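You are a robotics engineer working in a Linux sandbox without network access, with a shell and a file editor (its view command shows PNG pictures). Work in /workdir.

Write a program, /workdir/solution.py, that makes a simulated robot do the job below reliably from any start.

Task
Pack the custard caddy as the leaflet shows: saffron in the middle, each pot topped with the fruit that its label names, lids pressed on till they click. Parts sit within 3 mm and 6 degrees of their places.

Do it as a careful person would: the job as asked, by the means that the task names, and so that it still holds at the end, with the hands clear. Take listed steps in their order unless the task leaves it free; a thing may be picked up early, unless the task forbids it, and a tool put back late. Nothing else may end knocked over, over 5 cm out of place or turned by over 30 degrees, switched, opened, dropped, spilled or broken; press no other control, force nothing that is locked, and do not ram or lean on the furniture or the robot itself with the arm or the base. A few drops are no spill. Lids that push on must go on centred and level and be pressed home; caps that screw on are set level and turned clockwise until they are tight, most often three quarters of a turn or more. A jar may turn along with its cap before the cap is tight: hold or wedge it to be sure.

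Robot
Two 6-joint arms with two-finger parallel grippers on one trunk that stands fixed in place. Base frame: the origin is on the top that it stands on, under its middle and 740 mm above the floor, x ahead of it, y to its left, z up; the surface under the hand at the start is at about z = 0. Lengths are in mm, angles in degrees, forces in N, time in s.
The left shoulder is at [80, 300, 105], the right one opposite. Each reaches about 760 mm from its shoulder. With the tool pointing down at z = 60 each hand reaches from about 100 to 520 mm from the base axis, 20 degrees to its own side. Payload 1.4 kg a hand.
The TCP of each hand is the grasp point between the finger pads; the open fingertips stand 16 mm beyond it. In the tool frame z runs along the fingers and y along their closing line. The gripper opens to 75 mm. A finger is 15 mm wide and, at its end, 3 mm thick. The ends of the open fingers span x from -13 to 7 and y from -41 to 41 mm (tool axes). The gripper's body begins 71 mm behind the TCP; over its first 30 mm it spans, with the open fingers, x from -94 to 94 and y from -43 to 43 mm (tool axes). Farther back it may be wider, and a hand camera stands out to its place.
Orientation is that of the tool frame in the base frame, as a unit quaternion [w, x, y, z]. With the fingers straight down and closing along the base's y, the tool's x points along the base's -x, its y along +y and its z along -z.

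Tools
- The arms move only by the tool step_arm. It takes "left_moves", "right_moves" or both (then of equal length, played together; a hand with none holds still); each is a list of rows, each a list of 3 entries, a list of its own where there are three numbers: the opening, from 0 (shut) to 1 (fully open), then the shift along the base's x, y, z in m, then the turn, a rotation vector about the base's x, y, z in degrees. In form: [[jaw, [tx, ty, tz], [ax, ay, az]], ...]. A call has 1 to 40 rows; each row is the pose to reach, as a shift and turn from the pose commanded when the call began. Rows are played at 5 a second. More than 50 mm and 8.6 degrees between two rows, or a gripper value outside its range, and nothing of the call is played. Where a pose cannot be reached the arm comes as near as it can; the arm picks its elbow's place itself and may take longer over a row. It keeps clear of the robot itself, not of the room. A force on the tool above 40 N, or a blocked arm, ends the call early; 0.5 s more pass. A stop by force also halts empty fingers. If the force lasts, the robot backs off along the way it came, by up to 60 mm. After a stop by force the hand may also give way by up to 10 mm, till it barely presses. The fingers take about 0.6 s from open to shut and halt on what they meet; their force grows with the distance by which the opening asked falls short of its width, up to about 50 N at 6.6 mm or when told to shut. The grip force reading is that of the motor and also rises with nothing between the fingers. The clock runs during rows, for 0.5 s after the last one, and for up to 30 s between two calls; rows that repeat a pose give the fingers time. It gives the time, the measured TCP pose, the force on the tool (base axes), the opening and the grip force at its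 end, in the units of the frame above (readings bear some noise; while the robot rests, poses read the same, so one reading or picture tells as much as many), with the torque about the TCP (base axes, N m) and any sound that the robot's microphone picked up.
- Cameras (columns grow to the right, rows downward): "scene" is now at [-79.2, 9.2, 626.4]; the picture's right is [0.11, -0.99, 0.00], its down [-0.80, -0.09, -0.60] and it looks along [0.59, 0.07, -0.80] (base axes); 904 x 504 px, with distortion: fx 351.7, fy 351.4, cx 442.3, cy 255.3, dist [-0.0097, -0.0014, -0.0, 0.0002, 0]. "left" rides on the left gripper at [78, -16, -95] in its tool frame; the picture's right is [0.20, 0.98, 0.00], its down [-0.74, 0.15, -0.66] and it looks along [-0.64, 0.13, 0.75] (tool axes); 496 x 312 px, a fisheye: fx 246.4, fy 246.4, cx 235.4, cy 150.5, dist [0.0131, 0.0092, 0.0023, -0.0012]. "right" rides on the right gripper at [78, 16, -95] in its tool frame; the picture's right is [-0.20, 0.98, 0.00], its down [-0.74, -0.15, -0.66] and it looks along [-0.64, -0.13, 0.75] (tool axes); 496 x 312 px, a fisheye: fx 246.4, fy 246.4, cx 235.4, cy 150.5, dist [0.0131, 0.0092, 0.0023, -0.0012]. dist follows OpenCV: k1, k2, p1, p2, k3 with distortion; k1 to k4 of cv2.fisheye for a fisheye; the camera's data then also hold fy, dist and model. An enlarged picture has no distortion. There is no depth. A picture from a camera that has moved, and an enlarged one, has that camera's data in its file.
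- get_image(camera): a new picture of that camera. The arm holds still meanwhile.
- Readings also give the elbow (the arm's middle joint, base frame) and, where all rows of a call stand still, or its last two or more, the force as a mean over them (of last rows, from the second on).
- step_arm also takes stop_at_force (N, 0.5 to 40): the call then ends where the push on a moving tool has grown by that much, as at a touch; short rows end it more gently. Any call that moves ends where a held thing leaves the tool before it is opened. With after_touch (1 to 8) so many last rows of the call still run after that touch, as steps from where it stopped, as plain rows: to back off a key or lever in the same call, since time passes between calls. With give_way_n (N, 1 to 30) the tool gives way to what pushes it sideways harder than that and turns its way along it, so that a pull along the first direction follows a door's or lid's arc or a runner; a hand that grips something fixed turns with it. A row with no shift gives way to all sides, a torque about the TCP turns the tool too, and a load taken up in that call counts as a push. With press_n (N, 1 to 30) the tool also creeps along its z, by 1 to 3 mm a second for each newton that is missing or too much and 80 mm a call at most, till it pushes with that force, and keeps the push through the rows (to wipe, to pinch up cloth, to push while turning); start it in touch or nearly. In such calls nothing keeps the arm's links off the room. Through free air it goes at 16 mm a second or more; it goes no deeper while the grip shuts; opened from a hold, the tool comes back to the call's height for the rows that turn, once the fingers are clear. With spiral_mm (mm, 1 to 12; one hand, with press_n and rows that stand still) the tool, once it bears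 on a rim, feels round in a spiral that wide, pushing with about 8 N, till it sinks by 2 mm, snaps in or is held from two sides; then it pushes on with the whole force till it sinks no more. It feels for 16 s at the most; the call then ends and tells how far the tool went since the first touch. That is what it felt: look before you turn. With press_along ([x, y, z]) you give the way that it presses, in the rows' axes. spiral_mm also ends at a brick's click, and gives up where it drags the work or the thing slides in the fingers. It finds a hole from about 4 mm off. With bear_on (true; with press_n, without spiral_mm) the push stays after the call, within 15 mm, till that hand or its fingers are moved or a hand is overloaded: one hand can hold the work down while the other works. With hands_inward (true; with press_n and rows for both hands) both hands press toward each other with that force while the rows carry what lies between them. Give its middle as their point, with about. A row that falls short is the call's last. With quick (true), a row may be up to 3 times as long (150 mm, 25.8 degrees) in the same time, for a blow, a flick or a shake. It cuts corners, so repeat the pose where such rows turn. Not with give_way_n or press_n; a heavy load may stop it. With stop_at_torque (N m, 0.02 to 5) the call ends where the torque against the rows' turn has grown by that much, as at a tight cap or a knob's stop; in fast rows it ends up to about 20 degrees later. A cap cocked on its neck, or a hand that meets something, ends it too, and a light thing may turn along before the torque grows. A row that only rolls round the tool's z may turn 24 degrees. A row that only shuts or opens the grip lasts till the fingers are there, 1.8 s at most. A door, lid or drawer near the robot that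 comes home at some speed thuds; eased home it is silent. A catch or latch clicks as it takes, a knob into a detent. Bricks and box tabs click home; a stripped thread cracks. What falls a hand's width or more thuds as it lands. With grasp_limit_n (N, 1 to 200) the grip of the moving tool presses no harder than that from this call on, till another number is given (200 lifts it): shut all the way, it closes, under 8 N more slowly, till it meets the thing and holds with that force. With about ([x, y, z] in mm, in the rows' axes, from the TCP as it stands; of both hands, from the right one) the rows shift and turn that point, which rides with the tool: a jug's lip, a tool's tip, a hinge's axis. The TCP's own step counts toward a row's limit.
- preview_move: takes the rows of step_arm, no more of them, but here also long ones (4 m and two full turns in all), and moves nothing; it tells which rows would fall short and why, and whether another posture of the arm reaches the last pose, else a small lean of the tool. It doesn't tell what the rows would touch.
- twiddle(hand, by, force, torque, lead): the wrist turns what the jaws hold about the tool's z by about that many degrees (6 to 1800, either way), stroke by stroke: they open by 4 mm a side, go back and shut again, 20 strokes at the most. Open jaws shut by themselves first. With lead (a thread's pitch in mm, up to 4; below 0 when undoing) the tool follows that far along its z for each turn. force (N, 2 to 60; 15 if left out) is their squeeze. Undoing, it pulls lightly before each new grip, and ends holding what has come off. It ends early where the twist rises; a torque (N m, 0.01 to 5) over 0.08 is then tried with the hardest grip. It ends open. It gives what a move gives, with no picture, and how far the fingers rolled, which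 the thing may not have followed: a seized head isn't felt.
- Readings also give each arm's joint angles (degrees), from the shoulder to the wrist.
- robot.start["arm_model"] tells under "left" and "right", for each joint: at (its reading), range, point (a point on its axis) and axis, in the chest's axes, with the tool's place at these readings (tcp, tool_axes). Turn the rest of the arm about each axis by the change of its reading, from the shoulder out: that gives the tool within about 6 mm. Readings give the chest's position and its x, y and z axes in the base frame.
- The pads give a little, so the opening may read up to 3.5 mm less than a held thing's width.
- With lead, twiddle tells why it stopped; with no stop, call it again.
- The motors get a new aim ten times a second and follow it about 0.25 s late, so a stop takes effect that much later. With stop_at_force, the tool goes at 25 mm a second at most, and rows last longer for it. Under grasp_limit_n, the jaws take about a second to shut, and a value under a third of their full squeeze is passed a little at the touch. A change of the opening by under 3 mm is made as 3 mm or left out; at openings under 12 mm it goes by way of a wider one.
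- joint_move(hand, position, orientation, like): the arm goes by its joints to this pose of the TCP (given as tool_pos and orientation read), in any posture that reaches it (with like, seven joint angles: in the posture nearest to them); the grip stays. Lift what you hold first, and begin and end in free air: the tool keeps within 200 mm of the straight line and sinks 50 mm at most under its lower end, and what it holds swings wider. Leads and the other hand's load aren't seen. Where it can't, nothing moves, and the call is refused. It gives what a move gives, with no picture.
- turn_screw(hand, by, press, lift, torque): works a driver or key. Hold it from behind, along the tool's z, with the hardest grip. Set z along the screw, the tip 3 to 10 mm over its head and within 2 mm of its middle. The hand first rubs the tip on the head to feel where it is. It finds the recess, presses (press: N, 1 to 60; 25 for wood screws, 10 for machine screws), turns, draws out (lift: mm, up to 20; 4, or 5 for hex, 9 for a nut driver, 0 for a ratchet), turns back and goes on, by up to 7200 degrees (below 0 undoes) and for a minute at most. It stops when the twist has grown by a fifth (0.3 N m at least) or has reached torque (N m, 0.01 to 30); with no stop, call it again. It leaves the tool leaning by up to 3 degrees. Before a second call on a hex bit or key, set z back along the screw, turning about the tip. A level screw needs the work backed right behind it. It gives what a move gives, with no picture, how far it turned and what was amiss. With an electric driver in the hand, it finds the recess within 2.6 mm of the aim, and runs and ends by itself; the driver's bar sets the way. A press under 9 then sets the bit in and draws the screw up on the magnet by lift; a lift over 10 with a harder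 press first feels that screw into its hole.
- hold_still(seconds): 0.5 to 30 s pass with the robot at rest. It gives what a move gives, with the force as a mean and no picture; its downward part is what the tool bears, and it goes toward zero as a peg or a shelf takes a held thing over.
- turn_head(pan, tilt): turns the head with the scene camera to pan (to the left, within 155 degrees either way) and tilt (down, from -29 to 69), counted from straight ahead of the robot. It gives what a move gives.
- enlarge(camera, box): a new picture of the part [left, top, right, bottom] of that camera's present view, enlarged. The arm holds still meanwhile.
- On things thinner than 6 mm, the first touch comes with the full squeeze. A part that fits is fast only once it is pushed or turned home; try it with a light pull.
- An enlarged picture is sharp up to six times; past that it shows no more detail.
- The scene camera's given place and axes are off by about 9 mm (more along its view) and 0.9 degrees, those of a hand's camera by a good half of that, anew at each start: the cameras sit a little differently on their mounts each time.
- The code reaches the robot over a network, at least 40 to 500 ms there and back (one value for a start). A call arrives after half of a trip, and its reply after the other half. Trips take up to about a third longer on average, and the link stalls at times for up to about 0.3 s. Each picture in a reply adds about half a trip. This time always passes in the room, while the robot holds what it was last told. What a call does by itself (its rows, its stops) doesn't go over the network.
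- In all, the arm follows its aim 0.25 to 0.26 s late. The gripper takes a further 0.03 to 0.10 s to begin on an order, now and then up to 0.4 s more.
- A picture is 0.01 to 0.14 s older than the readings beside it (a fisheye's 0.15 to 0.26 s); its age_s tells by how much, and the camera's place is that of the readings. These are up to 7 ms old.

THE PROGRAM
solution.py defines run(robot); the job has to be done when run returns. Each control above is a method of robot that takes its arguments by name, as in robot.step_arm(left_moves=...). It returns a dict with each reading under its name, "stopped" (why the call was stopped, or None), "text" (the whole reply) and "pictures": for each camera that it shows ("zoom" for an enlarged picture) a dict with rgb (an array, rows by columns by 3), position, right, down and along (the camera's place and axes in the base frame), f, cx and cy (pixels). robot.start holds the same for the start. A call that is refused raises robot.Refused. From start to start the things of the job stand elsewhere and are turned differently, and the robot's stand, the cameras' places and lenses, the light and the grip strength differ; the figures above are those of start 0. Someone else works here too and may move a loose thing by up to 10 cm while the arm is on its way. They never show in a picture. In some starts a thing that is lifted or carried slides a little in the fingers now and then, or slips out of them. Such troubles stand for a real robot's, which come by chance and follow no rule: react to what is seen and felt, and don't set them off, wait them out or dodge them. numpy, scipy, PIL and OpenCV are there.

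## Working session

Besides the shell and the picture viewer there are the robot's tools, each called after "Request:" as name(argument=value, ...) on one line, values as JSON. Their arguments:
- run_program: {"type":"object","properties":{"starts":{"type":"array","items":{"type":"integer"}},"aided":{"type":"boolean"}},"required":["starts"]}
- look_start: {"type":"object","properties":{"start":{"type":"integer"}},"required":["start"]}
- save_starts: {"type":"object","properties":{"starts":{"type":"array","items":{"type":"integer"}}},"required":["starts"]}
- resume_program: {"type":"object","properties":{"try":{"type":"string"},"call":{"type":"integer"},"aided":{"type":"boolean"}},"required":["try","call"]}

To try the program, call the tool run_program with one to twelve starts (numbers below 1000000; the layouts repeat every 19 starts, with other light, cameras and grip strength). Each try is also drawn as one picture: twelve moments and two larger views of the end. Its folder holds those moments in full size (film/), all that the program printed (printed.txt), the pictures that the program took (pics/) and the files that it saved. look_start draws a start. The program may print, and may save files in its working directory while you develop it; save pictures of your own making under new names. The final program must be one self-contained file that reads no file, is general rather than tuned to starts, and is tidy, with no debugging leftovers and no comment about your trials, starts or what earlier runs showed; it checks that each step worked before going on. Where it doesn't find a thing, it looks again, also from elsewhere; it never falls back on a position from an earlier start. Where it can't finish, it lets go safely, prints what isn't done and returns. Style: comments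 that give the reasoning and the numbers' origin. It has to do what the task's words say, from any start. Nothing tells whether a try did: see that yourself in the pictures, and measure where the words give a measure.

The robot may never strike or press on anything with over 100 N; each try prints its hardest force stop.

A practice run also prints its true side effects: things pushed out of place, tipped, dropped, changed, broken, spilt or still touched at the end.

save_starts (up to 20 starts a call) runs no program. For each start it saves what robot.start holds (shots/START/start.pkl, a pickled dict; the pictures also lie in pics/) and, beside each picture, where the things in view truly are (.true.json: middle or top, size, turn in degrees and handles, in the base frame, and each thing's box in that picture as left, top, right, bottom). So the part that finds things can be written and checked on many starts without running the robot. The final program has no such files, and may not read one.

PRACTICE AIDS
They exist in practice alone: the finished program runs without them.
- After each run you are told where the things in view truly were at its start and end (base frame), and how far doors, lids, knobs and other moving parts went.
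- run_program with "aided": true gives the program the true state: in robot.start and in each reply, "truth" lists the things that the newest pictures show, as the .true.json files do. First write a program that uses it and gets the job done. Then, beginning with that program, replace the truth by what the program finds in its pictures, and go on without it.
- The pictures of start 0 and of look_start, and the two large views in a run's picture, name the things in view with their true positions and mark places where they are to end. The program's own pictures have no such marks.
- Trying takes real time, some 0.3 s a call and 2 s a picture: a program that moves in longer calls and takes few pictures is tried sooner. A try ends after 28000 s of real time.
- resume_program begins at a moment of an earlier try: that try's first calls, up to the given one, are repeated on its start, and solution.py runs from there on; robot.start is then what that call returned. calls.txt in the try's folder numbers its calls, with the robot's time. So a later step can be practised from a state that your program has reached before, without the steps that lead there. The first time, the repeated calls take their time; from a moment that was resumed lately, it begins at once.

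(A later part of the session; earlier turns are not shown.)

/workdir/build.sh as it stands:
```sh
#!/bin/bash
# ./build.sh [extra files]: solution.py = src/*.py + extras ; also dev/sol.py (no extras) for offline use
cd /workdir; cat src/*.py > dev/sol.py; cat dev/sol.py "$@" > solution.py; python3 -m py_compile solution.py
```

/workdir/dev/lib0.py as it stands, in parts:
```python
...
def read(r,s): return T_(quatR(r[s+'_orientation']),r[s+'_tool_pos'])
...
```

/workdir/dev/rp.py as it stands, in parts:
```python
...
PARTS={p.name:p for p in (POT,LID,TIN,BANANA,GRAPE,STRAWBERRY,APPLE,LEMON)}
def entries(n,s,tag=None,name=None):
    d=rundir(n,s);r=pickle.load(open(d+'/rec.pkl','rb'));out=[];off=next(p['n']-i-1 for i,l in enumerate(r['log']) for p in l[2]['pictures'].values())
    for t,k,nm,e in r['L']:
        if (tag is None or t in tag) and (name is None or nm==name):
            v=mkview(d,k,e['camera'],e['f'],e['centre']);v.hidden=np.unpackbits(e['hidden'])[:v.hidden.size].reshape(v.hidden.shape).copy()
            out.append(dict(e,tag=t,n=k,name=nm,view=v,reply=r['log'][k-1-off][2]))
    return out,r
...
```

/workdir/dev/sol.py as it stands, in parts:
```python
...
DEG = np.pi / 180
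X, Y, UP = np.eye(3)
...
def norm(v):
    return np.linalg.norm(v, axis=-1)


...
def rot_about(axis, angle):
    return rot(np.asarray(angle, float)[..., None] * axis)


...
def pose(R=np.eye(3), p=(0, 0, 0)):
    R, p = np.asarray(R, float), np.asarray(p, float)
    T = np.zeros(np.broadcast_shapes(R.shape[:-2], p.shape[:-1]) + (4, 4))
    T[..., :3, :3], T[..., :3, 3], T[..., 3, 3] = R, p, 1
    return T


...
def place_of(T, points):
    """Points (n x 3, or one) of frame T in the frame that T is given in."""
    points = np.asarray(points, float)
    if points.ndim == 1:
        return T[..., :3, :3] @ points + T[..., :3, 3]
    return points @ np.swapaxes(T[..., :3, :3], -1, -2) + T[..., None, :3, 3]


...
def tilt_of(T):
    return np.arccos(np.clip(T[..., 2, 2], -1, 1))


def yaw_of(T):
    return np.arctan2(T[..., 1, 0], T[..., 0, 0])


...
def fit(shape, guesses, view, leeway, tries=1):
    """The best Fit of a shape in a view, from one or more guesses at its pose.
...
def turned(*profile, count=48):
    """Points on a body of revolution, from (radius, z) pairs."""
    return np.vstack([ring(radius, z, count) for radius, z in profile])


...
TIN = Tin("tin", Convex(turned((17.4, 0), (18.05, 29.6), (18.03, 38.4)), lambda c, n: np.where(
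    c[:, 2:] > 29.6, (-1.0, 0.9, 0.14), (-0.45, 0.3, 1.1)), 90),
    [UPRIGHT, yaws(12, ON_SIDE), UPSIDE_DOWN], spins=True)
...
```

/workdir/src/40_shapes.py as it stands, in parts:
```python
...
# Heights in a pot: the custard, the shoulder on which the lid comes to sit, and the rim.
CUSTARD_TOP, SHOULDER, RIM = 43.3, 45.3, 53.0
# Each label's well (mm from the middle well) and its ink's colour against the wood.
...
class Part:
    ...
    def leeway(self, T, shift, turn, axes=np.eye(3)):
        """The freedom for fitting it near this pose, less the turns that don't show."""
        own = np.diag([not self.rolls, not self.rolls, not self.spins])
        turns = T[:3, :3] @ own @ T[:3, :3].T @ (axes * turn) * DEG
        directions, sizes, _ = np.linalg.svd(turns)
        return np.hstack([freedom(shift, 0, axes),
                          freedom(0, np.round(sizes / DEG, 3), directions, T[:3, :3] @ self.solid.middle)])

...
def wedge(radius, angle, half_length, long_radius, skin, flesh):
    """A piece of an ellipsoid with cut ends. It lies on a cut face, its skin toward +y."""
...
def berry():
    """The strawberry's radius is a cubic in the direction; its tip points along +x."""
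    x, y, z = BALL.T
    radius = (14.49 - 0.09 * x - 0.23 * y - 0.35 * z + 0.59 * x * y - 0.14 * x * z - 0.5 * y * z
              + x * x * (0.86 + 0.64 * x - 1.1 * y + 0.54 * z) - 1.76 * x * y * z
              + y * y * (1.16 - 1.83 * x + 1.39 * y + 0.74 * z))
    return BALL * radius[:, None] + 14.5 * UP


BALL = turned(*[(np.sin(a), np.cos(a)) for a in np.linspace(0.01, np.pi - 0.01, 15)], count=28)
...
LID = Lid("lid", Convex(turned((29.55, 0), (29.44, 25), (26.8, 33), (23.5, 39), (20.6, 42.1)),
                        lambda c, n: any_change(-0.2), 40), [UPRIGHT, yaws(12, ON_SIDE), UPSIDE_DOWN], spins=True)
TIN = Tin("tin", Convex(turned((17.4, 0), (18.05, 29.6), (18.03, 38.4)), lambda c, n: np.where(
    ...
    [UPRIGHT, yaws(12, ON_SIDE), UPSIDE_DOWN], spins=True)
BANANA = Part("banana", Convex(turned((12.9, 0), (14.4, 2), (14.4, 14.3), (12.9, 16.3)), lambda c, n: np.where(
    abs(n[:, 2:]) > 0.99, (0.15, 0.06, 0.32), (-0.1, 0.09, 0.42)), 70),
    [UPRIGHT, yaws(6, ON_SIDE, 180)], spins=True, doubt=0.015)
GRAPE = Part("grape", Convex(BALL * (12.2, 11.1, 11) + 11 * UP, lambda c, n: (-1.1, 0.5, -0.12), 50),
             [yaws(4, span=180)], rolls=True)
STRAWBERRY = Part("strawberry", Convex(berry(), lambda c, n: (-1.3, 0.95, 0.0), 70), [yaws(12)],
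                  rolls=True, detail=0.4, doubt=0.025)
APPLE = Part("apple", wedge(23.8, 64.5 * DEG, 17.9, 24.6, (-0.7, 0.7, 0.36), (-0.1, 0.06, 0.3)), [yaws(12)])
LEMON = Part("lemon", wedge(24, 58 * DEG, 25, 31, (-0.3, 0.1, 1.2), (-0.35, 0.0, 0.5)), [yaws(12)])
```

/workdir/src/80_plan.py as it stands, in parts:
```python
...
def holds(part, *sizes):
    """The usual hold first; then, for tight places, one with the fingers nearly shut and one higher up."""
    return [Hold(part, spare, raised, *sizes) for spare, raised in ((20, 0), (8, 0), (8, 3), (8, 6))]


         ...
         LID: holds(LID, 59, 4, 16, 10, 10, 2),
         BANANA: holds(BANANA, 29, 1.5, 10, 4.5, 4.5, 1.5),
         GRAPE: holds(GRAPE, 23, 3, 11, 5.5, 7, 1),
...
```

```bash
cd /workdir; cp -r src tmp/src_bak3; python3 - <<'EOF'
import re
def sub(fn,a,b,n=1):
    s=open(fn).read();assert a in s,(fn,a[:60]);open(fn,'w').write(s.replace(a,b,n))
f='src/40_shapes.py'
sub(f,"CUSTARD_TOP, SHOULDER, RIM = 43.3, 45.3, 53.0","CUSTARD_TOP, SHOULDER, RIM = 43.8, 45.3, 53.0")
sub(f,'''    radius = (14.49 - 0.09 * x - 0.23 * y - 0.35 * z + 0.59 * x * y - 0.14 * x * z - 0.5 * y * z
              + x * x * (0.86 + 0.64 * x - 1.1 * y + 0.54 * z) - 1.76 * x * y * z
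              + y * y * (1.16 - 1.83 * x + 1.39 * y + 0.74 * z))
    return BALL * radius[:, None] + 14.5 * UP
''','''    radius = (14.97 + 0.02 * x + 0.07 * y - 0.22 * z + 0.35 * x * y - 0.3 * x * z - 0.27 * y * z
              + x * x * (0.56 + 0.43 * x - 1.49 * y + 0.49 * z) - 2.91 * x * y * z
              + y * y * (0.3 - 2.63 * x + 0.61 * y + 1.48 * z))
    return np.maximum(BALL * radius[:, None] + (0, -0.5, 13.9), (-99, -99, 0))
''')
sub(f,"turned((12.9, 0), (14.4, 2), (14.4, 14.3), (12.9, 16.3))","turned((13.05, 0), (14.55, 1.9), (14.55, 14.4), (13.05, 16.3))")
sub(f,"spins=True, doubt=0.015)","spins=True)")
sub(f,"BALL * (12.2, 11.1, 11) + 11 * UP","BALL * (12.25, 11.15, 11.2) + 11.2 * UP")
sub(f,"rolls=True, detail=0.4, doubt=0.025)","rolls=True, detail=0.3, doubt=0.015)")
sub(f,"wedge(23.8, 64.5 * DEG, 17.9, 24.6,","wedge(24.2, 64 * DEG, 18, 25.15,")
f='src/80_plan.py'
sub(f,"holds(BANANA, 29, 1.5,","holds(BANANA, 29, 3,")
EOF
./build.sh; cat > dev/fm4.py <<'EOF'
from rp import *
# refit the recorded fruit pictures with the new models: depth bias and scores
for run,s in ((20,3),(20,8),(19,3),(19,7)):
    E,r=entries(run,s,('inspect','in hand','placed'))
    last={}
    for e in E:
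        part=PARTS[e['name']]
        if part not in (GRAPE,APPLE,STRAWBERRY,BANANA): continue
        v=e['view'];v.plain=e['tag']=='inspect';T=e['pose'];shape=part
        if part is BANANA and e['tag']=='in hand': continue
        G=T@pose(rot_about(UP,np.array([0,45,90,135] if part is GRAPE else [0])*DEG))
        f=fit(shape,G,v,lambda T:part.leeway(T,(1.5,1.5,2),(2,2,15 if part.rolls else 3)),tries=2)
        d=place_of(f.pose,part.solid.middle)-place_of(T,part.solid.middle)
        print(run,s,e['n'],e['tag'],part.name,'%.2f -> %.2f'%(e['score'],f.score),place_of(f.pose,part.solid.middle).round(1),'d',d.round(1),'yaw %.0f tilt %.1f'%(yaw_of(f.pose)/DEG,tilt_of(f.pose)/DEG),'dist %.0f'%norm(v.eye-T[:3,3]))
EOF
cd dev; python3 fm4.py 2>&1 | cut -c1-150 | head -90
```

```text
20 3 200 inspect apple 0.62 -> 0.60 [ 250.  -202.    21.7] d [ 0.4 -0.4 -0.6] yaw -148 tilt 0.6 dist 218
20 3 202 inspect apple 0.41 -> 0.43 [ 251.2 -201.    21.6] d [ 0.4 -0.4 -0.4] yaw -147 tilt 0.6 dist 175
20 3 219 inspect apple 0.62 -> 0.63 [ 250.  -201.9   22. ] d [ 0.2 -0.3 -0.4] yaw -149 tilt 0.6 dist 216
20 3 221 inspect apple 0.41 -> 0.43 [ 251.5 -201.1   21.5] d [ 0.4 -0.4 -0.5] yaw -148 tilt 1.0 dist 173
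20 3 225 inspect apple 0.65 -> 0.75 [ 249.9 -201.    22.1] d [ 0.3 -0.4 -0.4] yaw -149 tilt 1.7 dist 132
20 3 228 in hand apple 0.83 -> 0.95 [ 251.  -201.1   56.1] d [ 0.7 -0.9 -0.9] yaw -149 tilt 6.1 dist 135
20 3 230 in hand apple 0.66 -> 0.67 [419.5  54.7  88.7] d [ 0.9  0.3 -0.6] yaw -95 tilt 2.6 dist 135
20 3 233 in hand apple 0.90 -> 0.94 [422.7  55.8  77.7] d [ 1.2  0.1 -0.7] yaw -90 tilt 1.5 dist 135
20 3 243 placed apple 0.88 -> 0.88 [422.1  53.3  65.7] d [-0.   0.   0.2] yaw -93 tilt 2.8 dist 165
20 3 245 inspect strawberry 0.72 -> 0.52 [ 222.7 -112.4   14.4] d [-0.4  1.  -0.1] yaw 13 tilt 0.0 dist 221
20 3 247 inspect strawberry 0.63 -> 0.57 [ 224.8 -110.9   14.1] d [ 0.2  0.6 -0.1] yaw 8 tilt 0.0 dist 176
20 3 251 inspect strawberry 0.54 -> 0.41 [ 224.7 -112.    13.7] d [ 0.4  0.5 -0.2] yaw -14 tilt 0.0 dist 134
20 3 254 in hand strawberry 0.90 -> 0.82 [ 226.8 -110.9   52.9] d [ 0.6  0.9 -0.2] yaw 5 tilt 0.3 dist 134
20 3 256 in hand strawberry 0.83 -> 0.82 [320.3  57.6  93.4] d [ 0.8  0.9 -0.2] yaw 3 tilt 0.2 dist 134
20 3 259 in hand strawberry 0.84 -> 0.79 [320.1  55.2  82.9] d [ 0.9  0.9 -0.3] yaw 3 tilt 0.8 dist 134
20 3 268 placed strawberry 0.87 -> 0.76 [317.9  54.6  68.9] d [-0.4  0.9  0.5] yaw 10 tilt 0.0 dist 166
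20 3 270 inspect banana 0.83 -> 0.84 [482.3 196.   19.2] d [ 0.2  0.  -0.1] yaw 0 tilt 0.5 dist 216
20 3 272 inspect banana 0.80 -> 0.81 [481.8 196.2  18.9] d [ 0.2 -0.  -0.2] yaw 0 tilt 1.0 dist 173
20 3 276 inspect banana 0.80 -> 0.79 [481.  195.3  18.8] d [ 0.2 -0.1 -0.1] yaw 0 tilt 0.8 dist 130
20 3 296 placed banana 0.80 -> 0.81 [417.7 -48.6  64. ] d [-0.4  0.3  0.7] yaw -32 tilt 0.5 dist 162
20 3 299 inspect grape 0.76 -> 0.75 [ 342.2 -168.8   17.1] d [ 0.8  0.2 -1.7] yaw 147 tilt 0.0 dist 229
20 3 301 inspect grape 0.63 -> 0.66 [ 339.4 -171.7   16.7] d [ 0.1 -0.6 -1.4] yaw 167 tilt 0.0 dist 229
20 3 304 inspect grape 0.86 -> 0.86 [ 340.  -166.9   18.1] d [-0.2  0.5 -1.6] yaw 146 tilt 0.0 dist 226
20 3 307 inspect grape 0.54 -> 0.68 [ 339.6 -171.5   18.3] d [-0.1 -1.  -2. ] yaw 157 tilt 0.0 dist 186
20 3 311 inspect grape 0.40 -> 0.55 [ 337.8 -172.2   16.7] d [-0.5 -1.5 -2.8] yaw -176 tilt 0.0 dist 145
20 3 314 in hand grape 0.80 -> 0.82 [ 340.9 -170.8   58.4] d [ 0.1 -0.1 -0.6] yaw -60 tilt 0.3 dist 144
20 3 316 in hand grape 0.88 -> 0.89 [317.9 -46.1  91.3] d [ 0.  -0.2 -0.3] yaw -40 tilt 0.0 dist 144
20 3 319 in hand grape 0.91 -> 0.91 [313.9 -44.6  76.4] d [ 0.1 -0.4 -0.7] yaw -40 tilt 0.4 dist 144
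20 3 327 placed grape 0.94 -> 0.97 [313.6 -41.9  65.6] d [-0.   0.  -0.1] yaw 175 tilt 0.0 dist 178
20 8 188 inspect banana 0.75 -> 0.78 [252.4 213.5  13.3] d [-0.1 -0.   0. ] yaw 0 tilt 25.4 dist 224
20 8 190 inspect banana 0.85 -> 0.86 [252.6 212.9  13.2] d [-0.1 -0.5 -0.6] yaw 0 tilt 25.4 dist 181
20 8 193 inspect banana 0.77 -> 0.80 [254.2 212.1  14.4] d [-0.1 -0.4 -0.5] yaw 0 tilt 25.7 dist 139
20 8 213 inspect banana 0.79 -> 0.81 [207.1 211.1   8.9] d [ 0.2  0.  -0.1] yaw 0 tilt 1.6 dist 224
20 8 215 inspect banana 0.71 -> 0.71 [207.9 211.    9.6] d [ 0.4  0.1 -0.4] yaw 0 tilt 1.9 dist 180
20 8 218 inspect banana 0.79 -> 0.80 [207.7 210.2   9.5] d [ 0.4  0.1 -0.3] yaw 0 tilt 1.4 dist 138
20 8 239 placed banana 0.68 -> 0.68 [433.2  10.8  63.2] d [0.  0.1 0.3] yaw -34 tilt 0.8 dist 169
20 8 242 inspect grape 0.78 -> 0.78 [ 523.1 -421.9    8.7] d [ 0.7 -0.1 -1.1] yaw 81 tilt 0.0 dist 232
20 8 244 inspect grape 0.72 -> 0.71 [ 523.6 -422.6    7.8] d [ 0.7 -0.1 -1.1] yaw 81 tilt 0.0 dist 186
20 8 248 inspect grape 0.47 -> 0.43 [ 526.2 -424.1    7.9] d [ 1.2 -0.5 -1.2] yaw 77 tilt 0.0 dist 144
20 8 251 in hand grape 0.77 -> 0.79 [ 519.5 -422.2   51.4] d [-0.2  0.1  0. ] yaw 112 tilt 0.6 dist 136
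20 8 268 inspect grape 0.80 -> 0.77 [ 465.8 -255.    19.1] d [ 0.6  0.  -1. ] yaw 101 tilt 0.0 dist 231
20 8 270 inspect grape 0.69 -> 0.70 [ 466.3 -254.5   19.3] d [ 0.5  0.  -0.8] yaw 99 tilt 0.0 dist 186
20 8 274 inspect grape 0.41 -> 0.43 [ 467.5 -255.8   19. ] d [ 0.7 -0.  -0.8] yaw 100 tilt 0.0 dist 144
20 8 277 in hand grape 0.79 -> 0.86 [ 464.1 -255.6   62.2] d [ 0.1 -0.  -0.3] yaw 105 tilt 0.2 dist 140
20 8 279 in hand grape 0.76 -> 0.86 [435.8 -83.7  90.2] d [-0.8 -0.4  0.5] yaw 123 tilt 0.2 dist 144
20 8 282 in hand grape 0.79 -> 0.88 [433.3 -84.8  81.3] d [-0.4 -0.3  0.3] yaw 127 tilt 0.1 dist 144
20 8 292 placed grape 0.94 -> 0.94 [433.6 -86.5  65.7] d [-0.1 -0.1  0. ] yaw 125 tilt 0.0 dist 173
20 8 294 inspect apple 0.68 -> 0.67 [ 431.8 -396.6   21.7] d [ 0.3 -0.1 -0.5] yaw -88 tilt 1.5 dist 230
20 8 296 inspect apple 0.62 -> 0.62 [ 432.2 -395.5   22.2] d [ 0.5 -0.1 -0.6] yaw -88 tilt 1.3 dist 188
20 8 300 inspect apple 0.45 -> 0.47 [ 432.2 -395.4   22.5] d [ 0.4 -0.  -0.3] yaw -87 tilt 2.0 dist 146
20 8 303 in hand apple 0.81 -> 0.87 [ 434.3 -396.2   59.7] d [ 1.4 -0.  -1.6] yaw -87 tilt 4.8 dist 146
20 8 306 in hand apple 0.80 -> 0.84 [333.   12.   86.8] d [ 0.1  1.3 -1.2] yaw 0 tilt 0.3 dist 146
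20 8 309 in hand apple 0.82 -> 0.87 [331.2  13.2  75.3] d [-0.1  0.8 -0.8] yaw 2 tilt 2.0 dist 146
20 8 321 placed apple 0.90 -> 0.87 [334.2  16.8  64.7] d [ 0.2  0.5 -0.7] yaw -0 tilt 2.5 dist 182
20 8 323 inspect strawberry 0.70 -> 0.52 [ 308.9 -244.8   24.4] d [-0.8  0.2 -0.1] yaw 95 tilt 0.0 dist 231
20 8 325 inspect strawberry 0.67 -> 0.60 [ 309.2 -243.7   23.9] d [-0.3  0.1 -0.6] yaw 97 tilt 0.0 dist 188
20 8 328 inspect strawberry 0.37 -> 0.33 [ 310.9 -244.1   23.7] d [ 0.7  0.6 -0.4] yaw 94 tilt 0.0 dist 146
20 8 331 in hand strawberry 0.83 -> 0.85 [ 308.8 -244.4   64.4] d [-0.1  0.5 -0.7] yaw 89 tilt 0.4 dist 146
20 8 333 in hand strawberry 0.79 -> 0.79 [336.  -84.6  91.1] d [ 0.1  0.5 -0.7] yaw 88 tilt 0.4 dist 146
20 8 336 in hand strawberry 0.80 -> 0.77 [334.  -85.5  78.4] d [ 0.2  0.5 -0.9] yaw 97 tilt 0.2 dist 147
20 8 349 placed strawberry 0.85 -> 0.79 [337.  -84.1  70.1] d [-0.2  0.   0.4] yaw 92 tilt 0.0 dist 175
19 3 181 inspect apple 0.63 -> 0.65 [ 249.8 -202.4   22.1] d [ 0.2 -0.2 -0.4] yaw -148 tilt 0.4 dist 219
19 3 183 inspect apple 0.38 -> 0.37 [ 249.6 -201.9   21.2] d [ 0.2 -0.3 -0.3] yaw -148 tilt 1.1 dist 176
19 3 188 in hand apple 0.87 -> 0.94 [ 249.8 -202.    60.4] d [ 0.9 -1.  -1.1] yaw -148 tilt 2.3 dist 131
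19 3 190 in hand apple 0.88 -> 0.95 [420.9  54.5  87. ] d [ 1.4  0.1 -1. ] yaw -91 tilt 0.6 dist 132
19 3 193 in hand apple 0.90 -> 0.95 [420.4  54.3  79.3] d [ 1.4  0.1 -1. ] yaw -91 tilt 0.4 dist 131
19 3 202 placed apple 0.91 -> 0.89 [423.9  55.1  65.3] d [0.  0.1 0. ] yaw -92 tilt 1.9 dist 165
19 3 204 inspect apple 0.88 -> 0.21 [422.7  54.6  66. ] d [-0.8  1.4  0.4] yaw -87 tilt 3.5 dist 223
19 3 207 inspect apple 0.88 -> 0.16 [422.9  56.   66.5] d [-0.4  1.1  0.5] yaw -91 tilt 2.6 dist 181
19 3 215 in hand apple 0.81 -> 0.88 [423.5  55.7 103.7] d [ 0.7  0.2 -0.7] yaw -90 tilt 4.9 dist 134
19 3 217 in hand apple 0.89 -> 0.95 [420.   54.8  89. ] d [ 0.8  0.2 -0.6] yaw -92 tilt 0.4 dist 134
19 3 220 in hand apple 0.88 -> 0.95 [420.   53.8  79.1] d [ 0.8  0.1 -0.6] yaw -92 tilt 0.2 dist 134
19 3 231 placed apple 0.90 -> 0.90 [422.2  52.1  65.6] d [-0.   0.   0.1] yaw -94 tilt 2.2 dist 167
19 3 233 inspect apple 0.89 -> 0.18 [421.8  50.6  65.2] d [-0.1 -0.2 -0.5] yaw -94 tilt 3.5 dist 223
19 3 236 inspect apple 0.90 -> 0.14 [421.6  54.7  66.3] d [-0.6  1.7  0.7] yaw -92 tilt 3.1 dist 180
19 3 244 in hand apple 0.81 -> 0.84 [423.5  52.  105.8] d [ 0.8  0.1 -0.7] yaw -93 tilt 5.2 dist 134
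19 3 246 in hand apple 0.88 -> 0.94 [419.   53.   87.9] d [ 0.6  0.2 -0.4] yaw -91 tilt 0.9 dist 134
19 3 249 in hand apple 0.87 -> 0.96 [419.5  53.   78. ] d [ 0.8  0.1 -0.6] yaw -92 tilt 0.1 dist 134
19 3 259 placed apple 0.87 -> 0.87 [422.9  53.4  65.6] d [-0.1  0.1  0.2] yaw -92 tilt 2.7 dist 168
19 3 261 inspect apple 0.88 -> 0.21 [422.2  52.6  65.9] d [-0.7  1.3  0.1] yaw -88 tilt 3.8 dist 222
19 3 264 inspect apple 0.87 -> 0.14 [422.4  54.4  66.4] d [-0.5  1.2  0.6] yaw -90 tilt 2.6 dist 180
19 3 274 in hand apple 0.83 -> 0.89 [421.5  52.7 106.1] d [ 0.5  0.1 -0.5] yaw -91 tilt 5.3 dist 134
19 3 276 in hand apple 0.89 -> 0.94 [419.7  54.5  87.2] d [ 0.6  0.1 -0.4] yaw -91 tilt 0.5 dist 134
19 3 279 in hand apple 0.87 -> 0.94 [417.8  53.2  77.7] d [ 0.6  0.1 -0.5] yaw -92 tilt 0.4 dist 133
19 3 291 placed apple 0.82 -> 0.81 [421.6  52.6  65. ] d [ 0.   0.2 -0.1] yaw -92 tilt 2.8 dist 168
19 3 293 inspect strawberry 0.71 -> 0.52 [ 222.1 -112.3   14.4] d [-0.3  1.  -0.1] yaw 13 tilt 0.0 dist 221
19 3 295 inspect strawberry 0.60 -> 0.56 [ 224.3 -111.    14.1] d [ 0.2  0.6 -0.2] yaw 7 tilt 0.0 dist 176
19 3 300 in hand strawberry 0.92 -> 0.83 [ 224.7 -111.5   54.3] d [-0.   0.9  0.2] yaw 11 tilt 0.1 dist 133
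19 3 302 in hand strawberry 0.79 -> 0.78 [318.9  56.8  92.7] d [0.2 0.8 0.1] yaw 8 tilt 0.4 dist 133
19 3 305 in hand strawberry 0.84 -> 0.74 [319.9  56.9  81.8] d [0.7 0.9 0. ] yaw 2 tilt 0.5 dist 133
```

```bash
cd /workdir; cat > dev/fm4.py <<'EOF'
from rp import *
for run,s in ((20,3),(20,8),(19,7)):
    E,r=entries(run,s,('inspect',))
    for e in E:
        part=PARTS[e['name']]
        if part not in (GRAPE,APPLE,STRAWBERRY,BANANA,TIN) or e['pose'][2,3]>45: continue
        v=e['view'];T=e['pose'];shape=part;out=''
        G=T@pose(rot_about(UP,np.array([0,45,90,135] if part is GRAPE else [0])*DEG))
        for plain,det in ((True,.25),(False,.25),(False,.4)):
            v.plain=plain;part.detail=det
            f=fit(shape,G,v,lambda T:part.leeway(T,(1.5,1.5,2),(1,1,15 if part.rolls else 3)),tries=2)
            out+=' | %.2f %s y%.0f'%(f.score,place_of(f.pose,part.solid.middle).round(1),yaw_of(f.pose)/DEG)
        print(run,s,e['n'],part.name[:5],'%.0f'%norm(v.eye-T[:3,3]),out)
EOF
cd dev; python3 fm4.py 2>&1 | sed 's/  */ /g' | cut -c1-170 | head -90
```

```text
20 3 60 tin 234 | 0.46 [400.5 440.9 23.9] y-0 | 0.59 [400.7 441.2 22.9] y0 | 0.64 [400.6 441.2 23. ] y0
20 3 62 tin 189 | 0.54 [400. 439.8 23.7] y-0 | 0.64 [400.5 440. 22.7] y-0 | 0.67 [400.2 440.1 22.9] y0
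20 3 66 tin 148 | 0.48 [399.7 439.8 22.8] y-0 | 0.62 [400. 439.9 22.4] y-0 | 0.69 [400.3 440.2 22.1] y-0
20 3 200 apple 218 | 0.60 [ 250. -202. 21.7] y-148 | 0.85 [ 250.1 -202.2 21.4] y-148 | 0.87 [ 249.9 -202. 21.6] y-148
20 3 202 apple 175 | 0.42 [ 251.2 -201.1 21.6] y-147 | 0.82 [ 251.3 -201.2 21.3] y-148 | 0.83 [ 251.3 -201.3 21.3] y-148
20 3 219 apple 216 | 0.63 [ 250. -202. 22.] y-149 | 0.87 [ 250.2 -202.1 21.7] y-148 | 0.86 [ 250.1 -202.1 21.8] y-149
20 3 221 apple 173 | 0.43 [ 251.5 -201.1 21.4] y-148 | 0.80 [ 251.6 -201.2 21.2] y-148 | 0.78 [ 251.6 -201.2 21.3] y-148
20 3 225 apple 132 | 0.75 [ 249.9 -201. 22.1] y-149 | 0.96 [ 249.9 -201.1 22.1] y-149 | 0.97 [ 250. -201.2 22. ] y-149
20 3 245 straw 221 | 0.45 [ 222.8 -112.6 14.4] y13 | 0.72 [ 222.8 -112.5 14.6] y9 | 0.79 [ 222.7 -112. 14.7] y3
20 3 247 straw 176 | 0.50 [ 224.9 -111.1 14.1] y7 | 0.67 [ 225. -110.8 14.4] y1 | 0.75 [ 225.3 -110.7 14.1] y1
20 3 251 straw 134 | 0.41 [ 224.7 -112. 13.7] y-14 | 0.69 [ 224. -111.4 14.1] y5 | 0.78 [ 224.5 -111.4 13.8] y1
20 3 270 banan 216 | 0.84 [482.3 196. 19.2] y-0 | 0.77 [482.4 195.9 19.1] y0 | 0.81 [482.5 195.9 18.9] y-0
20 3 272 banan 173 | 0.81 [481.8 196.2 18.9] y0 | 0.78 [481.8 196.2 18.8] y0 | 0.79 [481.9 196.2 18.8] y0
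20 3 276 banan 130 | 0.79 [481. 195.3 18.8] y0 | 0.79 [480.9 195.3 19. ] y0 | 0.82 [481. 195.3 19.1] y0
20 3 299 grape 229 | 0.75 [ 342.2 -168.8 17.1] y147 | 0.94 [ 341. -169.1 19.2] y148 | 0.93 [ 341.8 -169. 17.9] y145
20 3 301 grape 229 | 0.66 [ 339.4 -171.7 16.7] y167 | 0.88 [ 339.2 -170.4 19.1] y154 | 0.94 [ 339.3 -171. 17.7] y158
20 3 304 grape 226 | 0.86 [ 340. -166.9 18.1] y146 | 0.92 [ 340.3 -167.7 20. ] y149 | 0.95 [ 340.1 -167.3 19. ] y146
20 3 307 grape 186 | 0.68 [ 339.6 -171.5 18.3] y157 | 0.89 [ 339.7 -170.7 19.2] y153 | 0.93 [ 339.7 -171.2 18.4] y151
20 3 311 grape 145 | 0.55 [ 337.8 -172.2 16.7] y-176 | 0.88 [ 338.3 -170.4 19.3] y155 | 0.90 [ 338.2 -171.4 18. ] y156
20 8 61 tin 240 | 0.35 [529.9 286.2 23.5] y1 | 0.50 [530.3 286.6 22.9] y1 | 0.57 [530.5 286.3 23.1] y1
20 8 63 tin 196 | 0.41 [530.2 287.9 23.1] y1 | 0.54 [530.7 288. 22.7] y1 | 0.63 [530.6 287.8 22.8] y1
20 8 67 tin 152 | 0.43 [531. 287.4 22.4] y1 | 0.62 [531.2 287.4 22.1] y1 | 0.67 [531.4 287.4 22. ] y1
20 8 188 banan 224 | 0.77 [252.4 213.5 13.3] y0 | 0.74 [252.5 213.6 13.3] y0 | 0.79 [252.6 213.4 13.2] y0
20 8 190 banan 181 | 0.86 [252.6 212.9 13.2] y0 | 0.85 [252.6 212.9 13.2] y0 | 0.84 [252.7 212.9 13.2] y0
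20 8 193 banan 139 | 0.80 [254.2 212.1 14.4] y0 | 0.84 [254.2 212.1 14.3] y0 | 0.85 [254.2 211.8 14. ] y0
20 8 213 banan 224 | 0.81 [207.1 211.1 8.9] y0 | 0.77 [207.2 211.1 8.7] y0 | 0.80 [207.5 211.2 8.3] y0
20 8 215 banan 180 | 0.71 [208. 211. 9.6] y0 | 0.69 [208.2 211.1 9.3] y0 | 0.73 [208.3 211. 9.3] y0
20 8 218 banan 138 | 0.80 [207.7 210.2 9.4] y0 | 0.80 [207.7 210.2 9.5] y0 | 0.82 [207.9 210.2 9.3] y0
20 8 242 grape 232 | 0.78 [ 523.1 -421.9 8.7] y81 | 0.95 [ 521.4 -421.8 10.7] y87 | 0.93 [ 522.2 -421.8 9.7] y87
20 8 244 grape 186 | 0.71 [ 523.6 -422.6 7.8] y81 | 0.85 [ 521.6 -422.2 9.9] y89 | 0.89 [ 522.4 -422.4 9. ] y88
20 8 248 grape 144 | 0.43 [ 526.2 -424.1 7.9] y77 | 0.81 [ 523.3 -423. 10.3] y93 | 0.91 [ 524.4 -423.3 9.5] y84
20 8 268 grape 231 | 0.77 [ 465.8 -255. 19.1] y101 | 0.95 [ 464.7 -255.1 20.5] y102 | 0.97 [ 465.5 -255.1 19.6] y101
20 8 270 grape 186 | 0.70 [ 466.3 -254.5 19.3] y99 | 0.95 [ 465.5 -254.6 20.2] y105 | 0.97 [ 466.3 -254.5 19.5] y106
20 8 274 grape 144 | 0.43 [ 467.5 -255.8 19. ] y100 | 0.94 [ 466.9 -255.5 20.4] y101 | 0.90 [ 466.4 -255.8 20.5] y83
20 8 294 apple 230 | 0.67 [ 431.8 -396.6 21.7] y-88 | 0.84 [ 431.9 -396.5 21.5] y-88 | 0.87 [ 431.5 -396.4 21.8] y-88
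20 8 296 apple 188 | 0.61 [ 432.3 -395.5 22. ] y-88 | 0.88 [ 432.3 -395.5 22.1] y-88 | 0.93 [ 432. -395.4 22.2] y-87
20 8 300 apple 146 | 0.47 [ 432.3 -395.4 22.4] y-87 | 0.79 [ 432.4 -395.4 22.2] y-88 | 0.87 [ 432.1 -395.4 22.4] y-88
20 8 323 straw 231 | 0.54 [ 309. -244.9 24.3] y96 | 0.75 [ 309.3 -245. 24.4] y96 | 0.74 [ 309. -245.2 24.4] y103
20 8 325 straw 188 | 0.47 [ 309.5 -243.6 23.9] y94 | 0.73 [ 308.9 -243.8 23.9] y94 | 0.77 [ 308.7 -243.7 23.9] y90
20 8 328 straw 146 | 0.33 [ 310.9 -244.1 23.7] y94 | 0.74 [ 309.6 -245. 23.9] y98 | 0.80 [ 309.5 -244.9 23.9] y94
19 7 60 tin 242 | 0.37 [228.8 310.9 32.1] y-0 | 0.53 [229.1 311.2 30.8] y0 | 0.63 [229. 311.3 31.1] y-0
19 7 62 tin 200 | 0.48 [228.3 310.8 32.3] y-0 | 0.57 [228.5 311. 31.9] y0 | 0.64 [228.5 311.2 31.9] y0
19 7 187 apple 228 | 0.59 [ 381.9 -105.8 21.7] y-114 | 0.94 [ 382.1 -105.9 21.5] y-114 | 0.91 [ 382. -105.8 21.6] y-114
19 7 189 apple 183 | 0.47 [ 383.4 -104.4 21.8] y-114 | 0.83 [ 383.4 -104.4 21.8] y-114 | 0.87 [ 383.4 -104.4 21.9] y-114
19 7 243 straw 229 | 0.56 [ 155. -108. 15.1] y-10 | 0.80 [ 154.9 -108.3 15. ] y-9 | 0.79 [ 154.9 -108.2 15. ] y-9
19 7 245 straw 186 | 0.39 [ 156.6 -108.1 14.7] y-22 | 0.81 [ 155.4 -108.2 15. ] y-4 | 0.82 [ 155.4 -108.2 15. ] y-7
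19 7 266 banan 224 | 0.87 [185.6 145.7 9.1] y0 | 0.84 [185.6 145.7 8.9] y0 | 0.86 [185.8 145.6 8.7] y0
19 7 269 banan 223 | 0.72 [185.1 145.1 8.9] y0 | 0.82 [184.9 144.1 9.8] y0 | 0.84 [184.9 144.1 9.7] y0
19 7 272 banan 225 | 0.86 [185.1 145.5 9. ] y-0 | 0.85 [185.1 145.4 8.9] y-0 | 0.86 [185.1 145.2 8.6] y-0
19 7 276 banan 179 | 0.81 [185.7 145.2 8.5] y0 | 0.86 [185.6 144.1 9.4] y0 | 0.89 [185.6 144. 9.4] y0
19 7 302 banan 224 | 0.71 [ 313. -124.1 18.6] y-0 | 0.70 [ 313. -124.1 18.7] y-0 | 0.67 [ 313.1 -124. 18.8] y-0
19 7 304 banan 221 | 0.70 [ 312.9 -124. 18.8] y-0 | 0.66 [ 312.9 -124. 18.9] y-0 | 0.66 [ 313.1 -124.1 18.8] y-0
19 7 306 banan 176 | 0.70 [ 313.2 -124.4 18.7] y-0 | 0.69 [ 313.1 -124.4 18.8] y-0 | 0.66 [ 313.3 -124.4 18.7] y-0
19 7 330 banan 222 | 0.72 [ 311.8 -125.4 18.6] y-0 | 0.71 [ 311.9 -125.3 18.5] y-0 | 0.68 [ 312. -125.2 18.2] y-0
19 7 332 banan 174 | 0.73 [ 311.6 -125.3 18.9] y-0 | 0.71 [ 311.5 -125.4 19. ] y-0 | 0.73 [ 311.6 -125.3 18.9] y-0
19 7 360 banan 222 | 0.72 [ 310.4 -120.3 18.5] y-0 | 0.70 [ 310.4 -120.4 18.6] y-0 | 0.69 [ 310.4 -120.3 18.7] y-0
19 7 362 banan 180 | 0.72 [ 310.2 -120.9 18.6] y-0 | 0.69 [ 310.2 -120.9 18.7] y-0 | 0.66 [ 310.3 -120.9 18.7] y-0
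19 7 385 banan 222 | 0.68 [ 296.2 -136.6 18.8] y0 | 0.66 [ 296.2 -136.5 18.8] y0 | 0.66 [ 296.3 -136.5 18.8] y-0
19 7 387 banan 176 | 0.70 [ 295.9 -136.4 18.7] y0 | 0.68 [ 295.9 -136.4 18.7] y0 | 0.66 [ 296. -136.4 18.7] y0
19 7 413 banan 222 | 0.72 [ 314.5 -123.1 18.6] y-0 | 0.65 [ 314.5 -123. 18.6] y-0 | 0.68 [ 313.9 -123.5 18.7] y-0
19 7 415 banan 179 | 0.71 [ 314.5 -122.6 18.3] y-0 | 0.68 [ 314.4 -122.6 18.5] y-0 | 0.63 [ 314.5 -122.6 18.4] y-0
19 7 439 banan 220 | 0.72 [ 310.6 -121.9 18.5] y0 | 0.70 [ 310.6 -121.9 18.5] y0 | 0.66 [ 309.9 -122.3 18.5] y-0
19 7 441 banan 180 | 0.75 [ 310.6 -121.4 18.6] y0 | 0.74 [ 310.5 -121.4 18.7] y0 | 0.68 [ 310.6 -121.4 18.7] y0
19 7 465 banan 220 | 0.71 [ 311.7 -123.1 18.6] y0 | 0.69 [ 311.7 -123.1 18.6] y-0 | 0.66 [ 311.1 -123.5 18.5] y0
19 7 467 banan 177 | 0.74 [ 311.4 -123.1 18.9] y0 | 0.71 [ 311.4 -123.1 19. ] y0 | 0.69 [ 311.5 -123.1 18.9] y0
```

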